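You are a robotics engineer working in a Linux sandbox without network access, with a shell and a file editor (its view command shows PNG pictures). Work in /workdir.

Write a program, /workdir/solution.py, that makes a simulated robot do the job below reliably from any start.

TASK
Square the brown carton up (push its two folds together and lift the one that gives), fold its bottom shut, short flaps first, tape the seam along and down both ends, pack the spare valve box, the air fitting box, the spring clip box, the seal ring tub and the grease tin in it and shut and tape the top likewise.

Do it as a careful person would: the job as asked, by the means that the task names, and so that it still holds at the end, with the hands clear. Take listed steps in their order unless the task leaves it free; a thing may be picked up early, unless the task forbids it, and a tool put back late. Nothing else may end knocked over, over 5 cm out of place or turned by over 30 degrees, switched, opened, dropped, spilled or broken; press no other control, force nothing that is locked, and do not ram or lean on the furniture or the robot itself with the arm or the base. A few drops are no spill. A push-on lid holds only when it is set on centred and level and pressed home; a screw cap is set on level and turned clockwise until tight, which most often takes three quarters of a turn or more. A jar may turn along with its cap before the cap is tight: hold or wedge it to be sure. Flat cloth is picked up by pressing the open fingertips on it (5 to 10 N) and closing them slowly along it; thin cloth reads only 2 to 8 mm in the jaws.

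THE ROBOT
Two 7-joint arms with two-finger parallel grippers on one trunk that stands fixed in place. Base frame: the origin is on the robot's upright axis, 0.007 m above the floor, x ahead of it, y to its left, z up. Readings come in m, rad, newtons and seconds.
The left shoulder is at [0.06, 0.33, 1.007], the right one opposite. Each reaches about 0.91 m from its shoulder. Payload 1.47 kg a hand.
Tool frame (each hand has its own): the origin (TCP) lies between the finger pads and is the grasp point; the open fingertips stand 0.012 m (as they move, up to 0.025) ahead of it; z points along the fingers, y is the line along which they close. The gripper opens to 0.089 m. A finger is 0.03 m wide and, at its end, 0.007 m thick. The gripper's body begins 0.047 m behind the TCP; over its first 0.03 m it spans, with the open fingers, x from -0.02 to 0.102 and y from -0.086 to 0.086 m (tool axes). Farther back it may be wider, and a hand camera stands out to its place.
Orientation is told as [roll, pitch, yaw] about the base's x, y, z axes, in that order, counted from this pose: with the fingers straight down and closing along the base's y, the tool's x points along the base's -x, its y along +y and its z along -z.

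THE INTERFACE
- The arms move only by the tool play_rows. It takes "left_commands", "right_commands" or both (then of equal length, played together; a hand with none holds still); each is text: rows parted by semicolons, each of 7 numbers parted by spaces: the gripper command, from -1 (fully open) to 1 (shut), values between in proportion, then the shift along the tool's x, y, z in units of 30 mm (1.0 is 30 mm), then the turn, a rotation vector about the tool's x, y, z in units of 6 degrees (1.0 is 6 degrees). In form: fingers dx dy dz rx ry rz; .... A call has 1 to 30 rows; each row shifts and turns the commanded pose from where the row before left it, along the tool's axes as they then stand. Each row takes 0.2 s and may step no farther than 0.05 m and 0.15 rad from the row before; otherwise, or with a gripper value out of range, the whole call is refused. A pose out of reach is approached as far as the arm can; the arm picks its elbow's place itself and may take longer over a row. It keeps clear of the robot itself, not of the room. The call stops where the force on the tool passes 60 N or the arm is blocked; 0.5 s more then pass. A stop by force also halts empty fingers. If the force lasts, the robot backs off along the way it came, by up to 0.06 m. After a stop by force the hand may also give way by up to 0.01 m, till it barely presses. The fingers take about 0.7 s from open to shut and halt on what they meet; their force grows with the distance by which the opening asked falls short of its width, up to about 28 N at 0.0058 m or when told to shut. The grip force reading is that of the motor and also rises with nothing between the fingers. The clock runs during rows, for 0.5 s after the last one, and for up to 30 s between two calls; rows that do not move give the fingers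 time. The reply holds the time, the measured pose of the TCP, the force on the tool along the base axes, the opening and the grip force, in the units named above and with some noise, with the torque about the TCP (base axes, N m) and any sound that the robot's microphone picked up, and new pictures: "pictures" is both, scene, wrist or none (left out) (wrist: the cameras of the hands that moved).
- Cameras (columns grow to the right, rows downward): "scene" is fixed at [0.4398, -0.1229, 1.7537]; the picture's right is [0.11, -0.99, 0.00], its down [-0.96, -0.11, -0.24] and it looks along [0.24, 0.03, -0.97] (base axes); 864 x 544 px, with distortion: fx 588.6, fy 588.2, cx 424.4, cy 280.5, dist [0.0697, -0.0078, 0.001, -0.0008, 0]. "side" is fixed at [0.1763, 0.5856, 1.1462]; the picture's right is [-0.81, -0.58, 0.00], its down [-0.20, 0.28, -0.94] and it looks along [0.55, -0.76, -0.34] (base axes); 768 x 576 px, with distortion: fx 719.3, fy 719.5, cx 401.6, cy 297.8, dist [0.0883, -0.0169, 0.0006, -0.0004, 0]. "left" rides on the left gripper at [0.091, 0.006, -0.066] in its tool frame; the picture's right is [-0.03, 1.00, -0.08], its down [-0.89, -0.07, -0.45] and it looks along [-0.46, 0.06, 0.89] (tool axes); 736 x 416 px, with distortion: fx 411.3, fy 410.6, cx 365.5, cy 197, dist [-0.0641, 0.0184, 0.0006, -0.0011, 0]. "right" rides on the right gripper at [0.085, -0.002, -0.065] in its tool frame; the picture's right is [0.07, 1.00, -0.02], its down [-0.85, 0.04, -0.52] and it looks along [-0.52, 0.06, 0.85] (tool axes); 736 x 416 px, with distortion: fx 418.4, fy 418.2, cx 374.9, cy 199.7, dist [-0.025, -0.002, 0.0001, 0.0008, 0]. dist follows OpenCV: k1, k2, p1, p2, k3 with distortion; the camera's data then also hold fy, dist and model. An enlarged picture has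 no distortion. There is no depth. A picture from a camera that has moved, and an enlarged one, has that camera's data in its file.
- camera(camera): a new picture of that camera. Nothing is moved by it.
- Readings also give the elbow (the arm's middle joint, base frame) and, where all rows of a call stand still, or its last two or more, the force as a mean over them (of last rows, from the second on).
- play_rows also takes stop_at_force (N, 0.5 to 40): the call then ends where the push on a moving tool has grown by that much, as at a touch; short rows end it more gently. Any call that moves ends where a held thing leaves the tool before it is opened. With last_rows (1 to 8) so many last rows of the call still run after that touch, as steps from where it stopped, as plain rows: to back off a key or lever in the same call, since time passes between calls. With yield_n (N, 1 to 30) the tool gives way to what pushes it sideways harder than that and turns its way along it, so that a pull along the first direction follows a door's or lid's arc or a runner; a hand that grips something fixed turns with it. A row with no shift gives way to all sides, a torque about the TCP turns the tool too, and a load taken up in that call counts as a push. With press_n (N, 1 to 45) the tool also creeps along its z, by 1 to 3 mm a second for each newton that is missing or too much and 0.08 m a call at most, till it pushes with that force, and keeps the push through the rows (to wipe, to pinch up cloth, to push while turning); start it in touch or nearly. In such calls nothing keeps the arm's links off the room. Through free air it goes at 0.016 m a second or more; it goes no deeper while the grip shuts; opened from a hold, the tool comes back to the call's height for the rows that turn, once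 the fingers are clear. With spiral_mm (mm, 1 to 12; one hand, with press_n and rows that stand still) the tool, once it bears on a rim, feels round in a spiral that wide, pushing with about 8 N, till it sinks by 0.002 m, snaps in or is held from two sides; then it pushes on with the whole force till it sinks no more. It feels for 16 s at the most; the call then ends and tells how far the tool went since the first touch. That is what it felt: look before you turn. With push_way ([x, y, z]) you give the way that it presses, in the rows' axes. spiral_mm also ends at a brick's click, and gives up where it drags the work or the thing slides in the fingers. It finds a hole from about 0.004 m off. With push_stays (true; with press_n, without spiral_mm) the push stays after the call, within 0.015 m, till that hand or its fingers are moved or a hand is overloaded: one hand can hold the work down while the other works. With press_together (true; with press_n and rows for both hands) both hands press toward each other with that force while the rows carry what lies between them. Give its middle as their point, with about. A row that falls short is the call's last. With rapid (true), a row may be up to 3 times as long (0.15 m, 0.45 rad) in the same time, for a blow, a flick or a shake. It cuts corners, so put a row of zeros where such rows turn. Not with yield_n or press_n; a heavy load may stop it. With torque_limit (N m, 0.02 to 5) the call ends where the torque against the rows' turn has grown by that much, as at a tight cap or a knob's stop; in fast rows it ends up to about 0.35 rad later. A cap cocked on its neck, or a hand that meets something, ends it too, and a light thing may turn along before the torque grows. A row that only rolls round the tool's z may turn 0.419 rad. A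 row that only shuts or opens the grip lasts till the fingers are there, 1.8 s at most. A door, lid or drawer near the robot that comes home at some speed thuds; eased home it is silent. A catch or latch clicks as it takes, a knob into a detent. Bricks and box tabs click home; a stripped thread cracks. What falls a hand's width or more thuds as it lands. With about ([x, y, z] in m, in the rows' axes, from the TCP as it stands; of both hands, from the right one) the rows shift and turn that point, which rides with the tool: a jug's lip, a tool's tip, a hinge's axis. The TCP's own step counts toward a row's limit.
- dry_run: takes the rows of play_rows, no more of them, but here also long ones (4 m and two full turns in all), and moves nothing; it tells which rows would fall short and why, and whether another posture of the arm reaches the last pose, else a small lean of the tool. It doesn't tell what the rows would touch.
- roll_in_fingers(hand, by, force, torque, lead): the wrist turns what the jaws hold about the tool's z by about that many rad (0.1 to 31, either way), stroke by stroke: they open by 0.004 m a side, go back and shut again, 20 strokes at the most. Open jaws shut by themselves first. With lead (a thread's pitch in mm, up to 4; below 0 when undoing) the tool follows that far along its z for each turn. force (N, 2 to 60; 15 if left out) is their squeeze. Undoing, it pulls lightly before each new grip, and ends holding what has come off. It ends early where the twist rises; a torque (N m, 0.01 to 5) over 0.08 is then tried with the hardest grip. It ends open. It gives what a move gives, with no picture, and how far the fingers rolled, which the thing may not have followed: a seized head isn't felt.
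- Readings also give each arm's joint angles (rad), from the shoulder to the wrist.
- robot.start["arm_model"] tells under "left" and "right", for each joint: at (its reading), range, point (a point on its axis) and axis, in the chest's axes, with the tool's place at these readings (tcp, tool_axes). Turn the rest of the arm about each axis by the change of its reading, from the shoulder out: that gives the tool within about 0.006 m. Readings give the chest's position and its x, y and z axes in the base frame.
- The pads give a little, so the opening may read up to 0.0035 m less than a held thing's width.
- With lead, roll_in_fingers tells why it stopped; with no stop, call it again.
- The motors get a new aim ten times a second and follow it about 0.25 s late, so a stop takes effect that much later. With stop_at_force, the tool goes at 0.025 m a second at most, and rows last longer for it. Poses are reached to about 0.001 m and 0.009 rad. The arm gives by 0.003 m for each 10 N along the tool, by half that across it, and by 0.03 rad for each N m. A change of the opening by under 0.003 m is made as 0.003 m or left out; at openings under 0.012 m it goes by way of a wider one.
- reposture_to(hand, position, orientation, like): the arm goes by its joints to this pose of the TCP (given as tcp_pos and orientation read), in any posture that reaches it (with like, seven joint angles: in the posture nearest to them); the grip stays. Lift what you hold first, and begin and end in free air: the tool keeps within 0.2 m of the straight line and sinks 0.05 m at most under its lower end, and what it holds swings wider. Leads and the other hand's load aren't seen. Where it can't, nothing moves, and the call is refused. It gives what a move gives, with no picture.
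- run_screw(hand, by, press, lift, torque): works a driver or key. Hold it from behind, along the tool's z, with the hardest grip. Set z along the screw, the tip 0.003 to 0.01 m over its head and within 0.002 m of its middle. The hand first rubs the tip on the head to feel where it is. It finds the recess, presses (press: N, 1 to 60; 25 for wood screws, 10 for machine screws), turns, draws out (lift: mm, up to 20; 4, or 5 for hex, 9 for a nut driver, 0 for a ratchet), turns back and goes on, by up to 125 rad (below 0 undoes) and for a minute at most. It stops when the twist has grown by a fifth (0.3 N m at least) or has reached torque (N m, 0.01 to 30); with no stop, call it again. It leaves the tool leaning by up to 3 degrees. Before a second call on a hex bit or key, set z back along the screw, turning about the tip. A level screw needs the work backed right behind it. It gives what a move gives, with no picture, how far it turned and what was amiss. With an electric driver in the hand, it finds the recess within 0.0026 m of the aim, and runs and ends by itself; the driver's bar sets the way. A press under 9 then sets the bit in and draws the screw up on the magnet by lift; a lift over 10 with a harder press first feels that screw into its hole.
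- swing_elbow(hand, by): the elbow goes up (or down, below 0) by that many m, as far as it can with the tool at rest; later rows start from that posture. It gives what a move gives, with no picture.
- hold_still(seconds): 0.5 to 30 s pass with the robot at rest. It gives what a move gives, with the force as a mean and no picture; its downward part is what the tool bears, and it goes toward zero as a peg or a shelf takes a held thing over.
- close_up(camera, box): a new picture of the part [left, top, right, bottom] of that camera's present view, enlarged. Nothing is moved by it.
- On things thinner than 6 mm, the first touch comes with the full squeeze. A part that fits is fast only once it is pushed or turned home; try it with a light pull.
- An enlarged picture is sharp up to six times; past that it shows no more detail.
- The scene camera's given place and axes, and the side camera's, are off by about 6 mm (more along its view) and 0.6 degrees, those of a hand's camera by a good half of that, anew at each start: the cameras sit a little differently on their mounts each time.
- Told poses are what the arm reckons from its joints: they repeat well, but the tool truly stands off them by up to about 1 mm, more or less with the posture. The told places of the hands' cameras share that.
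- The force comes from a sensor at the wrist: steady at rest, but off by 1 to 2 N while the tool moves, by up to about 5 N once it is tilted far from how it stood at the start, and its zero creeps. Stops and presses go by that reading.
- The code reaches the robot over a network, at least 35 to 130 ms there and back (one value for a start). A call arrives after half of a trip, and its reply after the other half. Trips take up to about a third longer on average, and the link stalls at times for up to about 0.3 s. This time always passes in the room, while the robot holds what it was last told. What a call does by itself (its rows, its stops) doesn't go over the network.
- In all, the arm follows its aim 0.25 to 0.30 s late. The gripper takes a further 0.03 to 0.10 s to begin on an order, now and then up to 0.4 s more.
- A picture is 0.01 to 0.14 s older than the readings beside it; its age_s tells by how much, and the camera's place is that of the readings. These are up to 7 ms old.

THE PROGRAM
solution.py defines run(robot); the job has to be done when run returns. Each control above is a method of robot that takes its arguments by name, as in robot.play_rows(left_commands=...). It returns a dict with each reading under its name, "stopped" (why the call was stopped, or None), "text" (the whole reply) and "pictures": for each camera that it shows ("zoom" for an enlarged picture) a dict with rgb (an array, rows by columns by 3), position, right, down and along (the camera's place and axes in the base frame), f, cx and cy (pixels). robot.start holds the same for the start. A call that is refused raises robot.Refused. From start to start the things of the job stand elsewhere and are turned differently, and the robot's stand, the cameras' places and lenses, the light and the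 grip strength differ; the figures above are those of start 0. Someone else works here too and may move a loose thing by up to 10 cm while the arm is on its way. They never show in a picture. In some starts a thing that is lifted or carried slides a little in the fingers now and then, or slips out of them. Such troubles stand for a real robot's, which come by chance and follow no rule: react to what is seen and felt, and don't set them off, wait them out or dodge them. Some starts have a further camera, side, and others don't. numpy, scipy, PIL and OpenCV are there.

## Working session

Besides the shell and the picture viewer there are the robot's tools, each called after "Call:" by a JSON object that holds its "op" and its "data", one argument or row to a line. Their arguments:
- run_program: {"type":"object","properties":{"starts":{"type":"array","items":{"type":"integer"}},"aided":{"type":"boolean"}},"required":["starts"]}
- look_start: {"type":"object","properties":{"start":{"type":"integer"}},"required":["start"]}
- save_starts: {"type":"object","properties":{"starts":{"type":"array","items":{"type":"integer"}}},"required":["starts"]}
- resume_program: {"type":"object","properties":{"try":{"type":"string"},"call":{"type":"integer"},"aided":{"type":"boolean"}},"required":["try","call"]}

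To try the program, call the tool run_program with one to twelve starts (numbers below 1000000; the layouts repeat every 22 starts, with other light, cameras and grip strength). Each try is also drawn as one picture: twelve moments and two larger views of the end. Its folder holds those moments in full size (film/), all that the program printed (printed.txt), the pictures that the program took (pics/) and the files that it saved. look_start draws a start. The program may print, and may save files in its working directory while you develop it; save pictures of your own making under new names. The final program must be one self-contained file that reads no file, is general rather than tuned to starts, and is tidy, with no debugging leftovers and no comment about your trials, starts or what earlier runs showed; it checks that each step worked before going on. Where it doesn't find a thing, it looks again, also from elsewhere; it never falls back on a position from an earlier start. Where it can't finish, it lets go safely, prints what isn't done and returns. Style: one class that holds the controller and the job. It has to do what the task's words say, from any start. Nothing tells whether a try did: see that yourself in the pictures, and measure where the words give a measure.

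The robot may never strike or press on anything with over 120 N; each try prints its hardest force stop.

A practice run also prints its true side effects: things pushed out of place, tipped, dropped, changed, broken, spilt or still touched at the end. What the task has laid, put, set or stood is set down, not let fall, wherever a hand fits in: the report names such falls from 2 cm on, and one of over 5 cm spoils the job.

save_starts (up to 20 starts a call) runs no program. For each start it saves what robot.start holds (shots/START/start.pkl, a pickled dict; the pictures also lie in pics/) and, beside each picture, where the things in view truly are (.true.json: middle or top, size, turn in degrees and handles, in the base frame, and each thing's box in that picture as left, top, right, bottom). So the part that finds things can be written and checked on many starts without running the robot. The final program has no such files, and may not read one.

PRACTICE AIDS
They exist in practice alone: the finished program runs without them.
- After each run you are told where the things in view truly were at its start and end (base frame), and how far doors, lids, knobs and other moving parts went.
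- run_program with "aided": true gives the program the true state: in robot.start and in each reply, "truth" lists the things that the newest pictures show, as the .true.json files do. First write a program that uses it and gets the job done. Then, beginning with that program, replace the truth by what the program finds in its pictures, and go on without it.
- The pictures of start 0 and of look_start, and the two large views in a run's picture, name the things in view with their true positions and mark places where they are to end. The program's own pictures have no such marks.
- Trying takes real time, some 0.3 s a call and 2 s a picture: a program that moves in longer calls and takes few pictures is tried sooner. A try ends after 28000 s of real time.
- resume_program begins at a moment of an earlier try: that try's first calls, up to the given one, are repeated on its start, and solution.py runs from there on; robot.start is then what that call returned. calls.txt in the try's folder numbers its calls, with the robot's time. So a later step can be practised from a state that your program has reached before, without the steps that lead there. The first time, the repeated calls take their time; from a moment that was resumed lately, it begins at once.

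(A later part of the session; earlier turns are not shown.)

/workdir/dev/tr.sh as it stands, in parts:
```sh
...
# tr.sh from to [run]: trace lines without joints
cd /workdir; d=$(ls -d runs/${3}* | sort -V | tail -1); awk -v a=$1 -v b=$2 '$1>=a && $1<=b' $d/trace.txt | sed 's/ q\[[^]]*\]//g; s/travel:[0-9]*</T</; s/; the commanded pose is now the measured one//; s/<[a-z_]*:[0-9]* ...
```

```bash
cd /workdir && ls runs | tail -22 | tr '\n' ' '; echo; d=$(ls -d runs/046*start17); grep -n "tape_seam" $d/trace.txt | sed 's/ q\[[^]]*\]//g; s/travel:[0-9]*</T</; s/; the commanded pose is now the measured one//' | cut -d: -f2- | cut -c1-170 | awk 'NR>45'
```

```text
044_start8 045_start2 045_start5 045_start8 046_start11 046_start13 046_start14 046_start17 046_start20 046_start5 046_start7 046_start8 047_start10 047_start12 047_start13 047_start15 047_start16 047_start18 047_start20 047_start21 047_start4 047_start6 
177 354 overlook_carton:374<look_at_carton:390<tape_seam:1017 
178 358 T<look_at_ends:411<tape_seam:1018 l p[505 163 1033] F[0.3 -0.3 0.2] o0.0/18 
179 359 fingers:317<look_at_ends:412<tape_seam:1018 l p[505 163 1033] F[0.4 -0.5 0.3] o88.8/0 
180 359 look_at_ends:412<tape_seam:1018 
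182 366 T<look_at_ends:411<tape_seam:1018 r p[818 -288 1033] F[-0.7 0.3 0.9] o88.8/0 
183 366 look_at_ends:412<tape_seam:1018 
363 740 T<look_at_seam:394<tape_seam:988 l p[604 -12 881] F[-2.8 4.5 20.0] o0.0/22 r p[720 -227 1078] F[-0.5 0.8 0.0] o0.0/21 
364 742 fingers:317<look_at_seam:395<tape_seam:988 l p[604 -12 881] F[-2.8 4.5 20.1] o0.0/22 r p[719 -228 1078] F[-0.5 0.5 0.5] o88.8/0 
365 742 look_at_seam:395<tape_seam:988 
367 744 look_at_gun:399<take_gun:907<tape_seam:989 
377 760 look_at_gun:399<take_gun:907<tape_seam:989 
380 763 T<take_gun:912<tape_seam:989 l p[604 -12 881] F[-2.1 3.6 19.6] o0.0/22 r p[750 -535 883] F[-0.5 0.5 0.5] o88.8/0 
381 763 gun_is_still_there:403<take_gun:913<tape_seam:989 
382 765 take_gun:917<tape_seam:989 l p[604 -12 881] F[-2.1 3.6 19.6] o0.0/22 r p[749 -533 828] F[-0.7 0.7 0.4] o50.0/0 
383 768 take_gun:918<tape_seam:989 l p[604 -12 881] F[-2.6 4.2 20.4] o0.0/22 r p[749 -533 783] F[-0.7 0.9 0.1] o50.0/0 
384 769 fingers:317<take_gun:920<tape_seam:989 l p[604 -12 881] F[-1.7 3.5 19.4] o0.0/21 r p[749 -534 784] F[-1.7 0.8 1.9] o22.0/28 
385 769 note_gun_in_hand:1154<take_gun:923<tape_seam:989 
386 771 take_gun:924<tape_seam:989 l p[604 -12 881] F[-2.5 4.0 20.1] o0.0/22 r p[749 -533 843] F[-0.9 0.5 -3.9] o22.0/28 
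387 774 take_gun:925<tape_seam:989 l p[604 -12 881] F[-1.7 3.4 19.3] o0.0/23 r p[519 -480 1053] F[-0.2 0.3 -4.2] o22.0/28 
388 778 T<take_gun:927<tape_seam:989 l p[604 -12 881] F[-2.1 3.7 19.8] o0.0/22 r p[739 -254 1074] F[-0.9 0.3 -3.7] o22.0/28 
389 778 measure_gun_in_hand:1156<take_gun:929<tape_seam:989 
390 779 hold_seam:881<tape_seam:990 l p[604 -12 881] F[-2.3 3.8 19.8] o0.0/22 
391 781 tape_seam:992 l p[604 -12 881] F[-2.2 3.2 19.7] o0.0/22 r p[813 -135 1004] F[-0.4 0.0 -3.2] o22.0/28 
392 782 bear_on_wall:970<tape_seam:993 l p[604 -12 881] F[-2.5 3.7 20.1] o0.0/22 r p[797 -126 1006] F[-0.4 0.4 -3.6] o22.0/28 
393 784 bear_on_wall:974<tape_seam:993 l p[604 -12 881] F[-2.5 3.7 20.3] o0.0/22 r p[790 -122 1005] F[-0.7 0.2 -3.5] o22.0/28 
394 784 bear_on_wall:974<tape_seam:993 l p[604 -12 881] F[-2.0 3.4 19.8] o0.0/22 r p[784 -118 1006] F[2.4 -1.4 -3.4] o22.0/28 
395 785 bear_on_wall:974<tape_seam:993 l p[604 -12 881] F[-2.7 3.9 20.3] o0.0/22 r p[781 -117 1007] F[3.6 -1.8 -3.9] o22.0/28 heard: rip
396 786 bear_on_wall:974<tape_seam:993 l p[604 -12 881] F[-2.6 3.6 20.3] o0.0/22 r p[779 -116 1007] F[4.9 -1.8 -3.6] o22.0/28 
397 788 roll:983<tape_seam:994 l p[604 -12 881] F[-2.6 3.6 20.3] o0.0/22 r p[763 -106 1053] F[2.2 -1.0 0.7] o22.0/28 heard: rip, rip
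398 792 roll:983<tape_seam:995 l p[604 -12 881] F[-2.2 3.5 20.0] o0.0/22 r p[670 -52 1062] F[-1.0 0.1 -3.7] o22.0/28 
399 795 tape_seam:1001 l p[683 144 931] F[0.5 -0.1 -0.2] o0.0/22 
400 803 roll:983<tape_seam:1002 r p[478 61 1028] F[-0.5 0.5 -3.7] o22.0/28 heard: snap, rip, snap
401 804 roll:983<tape_seam:1002 r p[466 69 1023] F[-0.8 0.6 -3.9] o22.0/28 
402 806 tape_seam:1003 l p[682 -15 906] F[0.3 -0.1 -0.1] o0.0/22 
403 808 tape_seam:1004 l p[684 -16 886] F[-4.8 3.2 20.2] o0.0/22 
404 810 roll:983<tape_seam:1005 l p[684 -16 886] F[-4.7 3.5 20.3] o0.0/22 r p[437 86 1024] F[-0.8 0.3 -3.8] o22.0/28 
405 812 bear_on_wall:970<tape_seam:1006 l p[684 -16 886] F[-4.8 3.2 20.3] o0.0/22 r p[432 89 1000] F[-0.9 0.5 -3.8] o22.0/28 
406 812 bear_on_wall:974<tape_seam:1006 l p[684 -16 886] F[-4.4 2.9 20.3] o0.0/22 r p[438 84 1000] F[-2.3 1.4 -3.5] o22.0/28 
407 814 bear_on_wall:974<tape_seam:1006 l p[684 -16 886] F[-1.5 1.1 19.0] o0.0/22 r p[443 82 999] F[-4.6 2.5 -3.2] o22.0/28 heard: rip
408 814 bear_on_wall:974<tape_seam:1006 l p[685 -17 886] F[-0.4 0.4 18.7] o0.0/22 r p[445 82 999] F[-6.3 3.4 -3.1] o22.4/28 
409 817 roll:983<tape_seam:1008 l p[685 -17 886] F[-0.4 0.2 18.5] o0.0/22 r p[445 82 956] F[-5.3 3.2 -2.9] o22.4/28 heard: rip
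410 818 roll:983<tape_seam:1012 l p[685 -17 886] F[-0.2 0.8 19.0] o0.0/22 r p[455 76 966] F[-4.0 2.7 -3.6] o22.4/27 heard: snap, rip, snap, rip
411 822 tape_seam:1013 l p[683 134 981] F[0.4 -0.2 -0.3] o0.0/22 r p[467 35 1131] F[-0.8 0.6 -3.5] o22.4/28 heard: snap
414 823 T<put_gun_back:959<tape_seam:1015 r p[531 -32 1158] F[-0.9 0.7 -3.0] o22.4/28 
415 824 T<put_gun_back:959<tape_seam:1015 r p[575 -96 1176] F[-0.5 0.9 -4.3] o22.0/28 
416 826 T<put_gun_back:959<tape_seam:1015 r p[601 -158 1186] F[0.0 1.1 -2.4] o22.0/28 
417 827 T<put_gun_back:959<tape_seam:1015 r p[613 -221 1182] F[-0.6 1.0 -3.5] o22.0/28 
418 829 T<put_gun_back:959<tape_seam:1015 r p[611 -281 1163] F[-0.5 0.8 -3.7] o22.0/28 
419 830 T<put_gun_back:959<tape_seam:1015 r p[596 -345 1134] F[-0.5 0.9 -4.0] o22.0/28 
420 831 T<put_gun_back:959<tape_seam:1015 r p[566 -413 1096] F[-0.4 1.0 -3.9] o22.0/28 
421 833 T<put_gun_back:959<tape_seam:1015 r p[520 -480 1055] F[-0.2 0.6 -3.9] o22.0/28 
422 837 put_gun_back:960<tape_seam:1015 r p[779 -571 817] F[-0.4 0.0 -3.6] o22.0/28 
423 839 put_gun_back:962<tape_seam:1015 r p[780 -571 785] F[0.1 0.3 1.3] o22.0/28 
424 841 fingers:317<put_gun_back:964<tape_seam:1015 r p[779 -572 784] F[-1.0 0.4 0.3] o49.6/0 
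425 843 put_gun_back:965<tape_seam:1015 r p[740 -570 913] F[-0.1 0.2 1.0] o49.6/0 
426 846 T<rest:346<tape_seam:1016 l p[570 240 1219] F[0.4 0.0 0.0] o0.0/22 
429 850 overlook_carton:374<look_at_carton:390<tape_seam:1017 
430 855 T<look_at_ends:411<tape_seam:1018 l p[485 158 951] F[0.4 -0.2 0.0] o0.0/22 
431 856 fingers:317<look_at_ends:412<tape_seam:1018 l p[486 158 951] F[0.2 -0.2 0.0] o88.8/0 
432 856 look_at_ends:412<tape_seam:1018 
434 864 T<look_at_ends:411<tape_seam:1018 r p[825 -276 952] F[-0.3 0.4 0.7] o88.8/0 
435 864 look_at_ends:412<tape_seam:1018 
```

```bash
cd /workdir && for d in runs/043* runs/046*; do echo $d; grep "bear_on_wall\|roll:" $d/trace.txt | sed 's/ q\[[^]]*\]//g; s/ l p[^F]*F[^]]*\] o[^ ]*//; s/<tape_seam//' | awk '{k=$3; if (k!=last || k ~ /roll/) {printf "%s%s,%s,%s ", substr($3,1,1), $8,$9,$10}; last=k} END {print ""}' | sed 's/F\[/[/g' | cut -c1-520; done
```

```text
runs/043_start1
b[0.9,0.6,-5.1] b[1.1,0.6,-4.9] r[5.8,-1.9,-4.6] r[1.6,0.7,2.6] r[0.8,1.6,0.7] r[-0.1,2.0,0.1] r[0.5,1.5,-5.0] b[0.3,1.9,-4.6] b[0.5,1.7,-5.2] r[-4.1,4.6,-4.5] r[-3.2,4.0,-5.1] r[-2.9,3.7,-4.2] b[1.0,0.8,-4.3] b[1.0,0.7,-4.7] r[6.0,-2.1,-3.6] r[1.0,1.2,-1.2] r[0.4,1.9,0.0] r[0.1,1.8,-2.2] r[0.5,1.7,-4.5] b[0.2,1.9,-4.9] b[0.1,1.7,-4.7] r[-5.2,4.6,-4.1] r[-2.1,3.9,-5.0] r[-5.0,3.7,-3.8] 
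runs/043_start13

runs/043_start14
b[0.0,0.3,-4.1] b[1.5,-0.1,-4.3] r[5.3,-2.8,-4.3] r[0.9,0.6,4.6] r[0.8,0.7,2.9] r[0.5,0.6,1.8] r[0.0,0.4,-4.3] b[0.2,0.4,-4.1] b[0.0,0.6,-4.1] r[-5.1,3.9,-3.4] r[-2.9,2.6,-4.6] r[-5.8,3.7,-2.6] b[-0.3,0.3,-4.0] b[0.3,0.4,-3.9] r[4.1,-1.9,-0.9] r[0.2,0.5,0.7] r[-0.6,0.7,0.3] r[0.0,0.6,-0.6] r[-0.3,0.4,-3.7] b[0.2,0.6,-3.5] b[-0.4,0.5,-3.7] r[-4.1,2.9,-3.3] r[-1.5,1.5,-3.6] r[-1.3,1.6,-3.5] 
runs/043_start17
b[-0.7,0.5,-3.3] b[-0.5,0.7,-3.1] 
runs/043_start19

runs/043_start2
b[0.4,-0.3,-3.9] b[0.1,-0.1,-3.8] r[5.6,-3.7,-3.4] r[1.1,-0.4,3.2] r[0.8,0.1,2.0] r[-0.3,0.2,1.0] r[0.3,-0.1,-3.7] b[0.0,0.0,-3.9] b[-2.0,1.5,-3.5] r[-4.8,3.4,-3.2] r[-2.7,1.5,-3.8] r[-3.9,2.9,-3.2] b[-0.2,0.4,-3.5] b[-0.1,0.3,-3.4] r[4.0,-2.2,-0.5] r[0.0,0.5,-0.5] r[-0.5,0.3,-0.6] r[-0.1,0.4,-3.2] r[0.1,0.3,-3.8] b[0.0,0.7,-3.6] b[-0.1,0.4,-3.4] r[-3.7,2.9,-3.0] r[-2.1,1.5,-3.9] r[-3.8,1.8,-2.9] 
runs/043_start3
b[0.7,-1.2,-4.5] b[0.5,-1.0,-4.4] r[5.5,-4.1,-4.0] r[1.7,-1.1,3.4] r[1.1,-0.9,1.2] r[1.1,-1.1,0.0] r[0.7,-1.2,-4.5] b[0.6,-1.4,-4.3] b[-1.9,1.0,-4.0] r[-4.0,2.1,-4.1] r[-2.0,0.7,-4.6] r[-3.5,1.6,-3.8] b[1.0,-1.0,-4.3] b[2.2,-1.7,-4.4] r[5.3,-3.4,-1.9] r[1.5,-1.0,1.1] r[1.2,-0.7,0.5] r[1.2,-1.1,-0.2] r[1.0,-0.7,-4.3] b[1.0,-0.9,-4.2] b[1.0,-0.7,-4.4] r[-3.9,2.1,-3.6] r[-1.9,0.6,-4.5] r[-4.0,0.8,-2.0] 
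runs/043_start5

runs/043_start8
b[-0.7,-0.5,-4.3] b[-1.0,-0.6,-4.4] 
runs/043_start9
b[-0.6,0.6,-3.9] b[-0.8,0.4,-3.9] r[4.8,-3.5,-4.0] r[0.0,-0.2,3.4] r[-0.9,0.9,1.9] r[-0.5,0.4,-0.3] r[-0.9,0.5,-3.5] b[-0.7,0.5,-3.7] b[-4.3,2.7,-3.6] r[-4.7,3.3,-3.3] r[-3.7,2.0,-4.5] b[-0.7,1.0,-3.9] b[-0.7,0.4,-4.3] r[3.6,-1.6,-2.9] r[0.2,0.3,3.6] r[-0.1,0.6,0.5] r[-0.5,0.6,0.6] r[-0.8,0.6,-4.0] b[-0.6,0.5,-3.8] b[-2.7,1.5,-3.7] r[-5.5,3.2,-3.2] r[-3.1,1.7,-3.8] r[-5.4,1.7,-3.2] 
runs/046_start11
b[-0.9,0.0,-4.1] b[-0.5,-0.4,-4.4] r[4.2,-3.4,-5.2] r[-0.1,-1.1,3.1] r[-0.4,-1.0,2.5] r[-0.3,-0.7,0.4] r[-0.6,-0.6,-4.6] b[-0.7,-0.7,-4.5] b[-0.7,-0.8,-4.4] r[-5.5,2.1,-3.7] r[-3.6,1.2,-4.7] r[-4.1,1.3,-5.0] b[-0.7,-0.3,-4.4] b[-0.4,-0.5,-4.6] r[3.6,-3.5,-3.0] r[-0.5,-0.4,-0.1] r[-0.6,-0.6,-2.3] r[-0.3,-0.8,-3.8] r[-0.4,-0.7,-4.7] b[-0.5,-0.8,-4.9] b[-0.8,-0.6,-4.7] r[-4.8,1.8,-4.0] r[-3.8,0.9,-4.4] 
runs/046_start13
b[0.2,-0.1,-3.9] b[0.3,-0.2,-3.8] r[5.0,-2.7,-3.4] r[1.2,0.0,4.0] r[0.7,0.3,0.5] r[0.0,-0.5,-0.3] r[0.3,-0.3,-3.8] b[0.2,0.3,-3.5] b[0.0,0.1,-3.8] r[-5.4,3.1,-2.7] r[-2.4,1.9,-4.4] r[-4.2,3.1,-3.3] b[0.6,-0.7,-3.5] b[0.1,-0.5,-3.5] r[5.2,-2.4,-0.3] r[0.3,0.1,-1.2] r[0.1,0.4,0.4] r[0.5,0.0,-1.6] r[0.5,-0.3,-3.5] b[0.1,-0.6,-3.5] b[0.2,-0.1,-3.5] r[-4.7,2.5,-2.6] 
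runs/046_start14
b[-0.5,0.6,-3.9] b[0.4,0.1,-3.8] r[4.5,-2.4,-4.7] r[0.6,0.3,4.0] r[0.0,0.3,3.2] r[0.6,0.6,2.8] r[0.2,0.8,-4.2] b[0.1,0.5,-3.9] b[0.0,0.6,-4.0] r[-5.0,4.2,-3.4] r[-3.7,3.0,-3.6] r[-3.2,2.6,-4.1] b[0.0,0.7,-4.1] b[-0.3,0.5,-3.6] r[4.3,-2.2,-2.6] r[0.6,0.6,2.9] r[-0.7,0.9,1.4] r[-0.1,0.7,0.6] r[0.0,0.7,-3.6] b[0.3,0.5,-3.5] b[-0.2,0.7,-3.8] r[-4.6,3.2,-3.5] 
runs/046_start17
b[-0.8,0.6,-3.5] b[-0.4,-0.3,-3.1] r[3.7,-2.2,-2.0] r[0.0,0.0,3.4] r[-0.3,0.3,0.6] r[-0.2,0.9,-0.7] r[-0.7,0.4,-3.2] b[-0.4,0.7,-3.2] b[-0.9,0.8,-3.2] r[-4.6,3.2,-2.9] r[-3.1,2.1,-3.3] r[-5.7,3.2,-1.3] b[-0.4,0.4,-3.6] b[-0.7,0.2,-3.5] r[2.2,-1.0,0.7] r[-1.0,0.1,-3.7] r[-0.5,0.5,-3.7] r[-0.8,0.6,-3.9] r[-0.8,0.3,-3.8] b[-0.9,0.5,-3.8] b[-2.3,1.4,-3.5] r[-5.3,3.2,-2.9] r[-4.0,2.7,-3.6] 
runs/046_start20
b[-0.8,0.8,-3.4] b[-0.7,1.1,-3.2] r[4.3,-2.2,-4.1] r[0.4,0.4,4.7] r[0.2,0.5,2.0] r[-0.6,0.9,1.5] r[-0.2,0.4,-3.1] b[-0.4,0.7,-3.1] b[-0.4,0.9,-2.9] r[-4.8,3.8,-2.6] r[-3.9,2.8,-3.2] r[-5.1,2.9,-2.3] b[-0.4,-0.1,-3.8] b[0.0,0.3,-3.8] r[4.4,-2.3,-2.2] r[0.6,-0.1,3.0] r[0.1,-0.2,-0.7] r[0.5,0.0,-1.0] r[0.1,0.2,-3.5] b[0.4,-0.1,-3.2] b[0.1,-0.1,-3.4] r[-3.6,2.5,-2.8] 
runs/046_start5
b[0.0,0.5,-3.9] b[1.2,-0.2,-4.2] r[4.5,-2.8,-4.1] r[1.2,0.2,3.3] r[0.1,-0.5,3.7] r[0.0,0.1,3.6] r[0.2,0.4,-3.8] b[-1.1,1.3,-4.0] b[-3.8,3.5,-3.7] r[-5.9,4.8,-3.2] r[-3.8,3.2,-3.8] r[-5.1,3.9,-3.4] b[-0.2,1.0,-4.5] b[0.0,0.7,-4.4] r[5.2,-1.6,-3.4] r[0.6,0.6,3.2] r[0.3,1.0,-0.6] r[-0.1,0.6,-4.4] b[0.0,0.6,-4.4] b[0.0,0.7,-4.4] r[-4.9,2.9,-4.2] 
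runs/046_start7
b[-0.8,0.5,-4.8] b[0.1,0.1,-4.5] r[4.0,-3.0,-4.2] r[0.3,-0.3,6.6] r[-0.7,0.4,3.5] r[-0.6,0.1,2.8] r[-0.7,0.6,-4.3] b[-0.7,0.3,-4.1] b[-1.0,0.1,-4.2] r[-4.8,3.0,-3.9] r[-3.1,2.0,-4.5] r[-4.6,2.5,-2.8] b[-1.0,0.5,-4.5] b[-0.8,0.6,-4.4] r[3.2,-2.0,-2.6] r[-0.8,0.6,-0.4] r[-0.9,0.3,-1.8] r[-1.0,0.6,-2.8] r[-0.6,0.5,-4.1] b[-1.2,0.7,-3.8] b[-0.8,0.6,-4.1] r[-5.6,3.0,-3.9] 
runs/046_start8
```

```bash
cd /workdir && grep -H "left the tool\|thud" runs/*/trace.txt | grep -v "open_sleeve\|turn_askew" | sed 's/ q\[[^]]*\]//g; s/runs.//; s/.trace.txt//; s/; the commanded pose.*//' | cut -c1-230
```

```text
038_start0:299 576 pick:582<pack_item:979<pack:968 l p[667 226 861] F[0.3 -0.1 -0.6] o37 stopped in row 3 (left hand): the held thing left the tool
039_start0:181 375 call:1127<take_gun:871 r p[614 -531 943] F[0.5 0.1 -0.9] o0 stopped in row 5 (right hand): the held thing left the tool
040_start66:14 30 call:1127<take_gun:870 r p[692 -547 845] F[-0.5 0.3 -0.1] o0 stopped in row 7 (right hand): the held thing left the tool
040_start66:92 192 call:1127<put_gun_back:904 r p[689 -548 817] F[-0.3 0.4 -0.4] o0 stopped in row 11 (right hand): the held thing left the tool
044_start5:28 39 exp:1153 l p[771 42 799] F[0.2 0.2 0.1] o45.9/0 stopped in row 1 (left hand): the held thing left the tool
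046_start14:59 98 pick:602<put_aside:572<<genexpr>:547 l p[642 -42 869] F[0.1 -0.1 -0.3] o40.8/0 stopped in row 3 (left hand): the held thing left the tool
046_start17:249 497 put_in:1057<pack_item:1035<pack:1024 l p[686 381 997] F[0.1 -0.3 0.1] o42.0/0 stopped in row 5 (left hand): the held thing left the tool
046_start7:28 44 park:631<put_aside:573<<genexpr>:547 l p[630 220 867] F[0.0 -0.5 0.5] o40.3/0 stopped in row 6 (left hand): the held thing left the tool
046_start7:254 503 put_in:1060<pack_item:1035<pack:1024 l p[568 34 1039] F[-0.3 -0.2 0.5] o40.3/0 heard: thud | stopped in row 5 (left hand): the held thing left the tool
```

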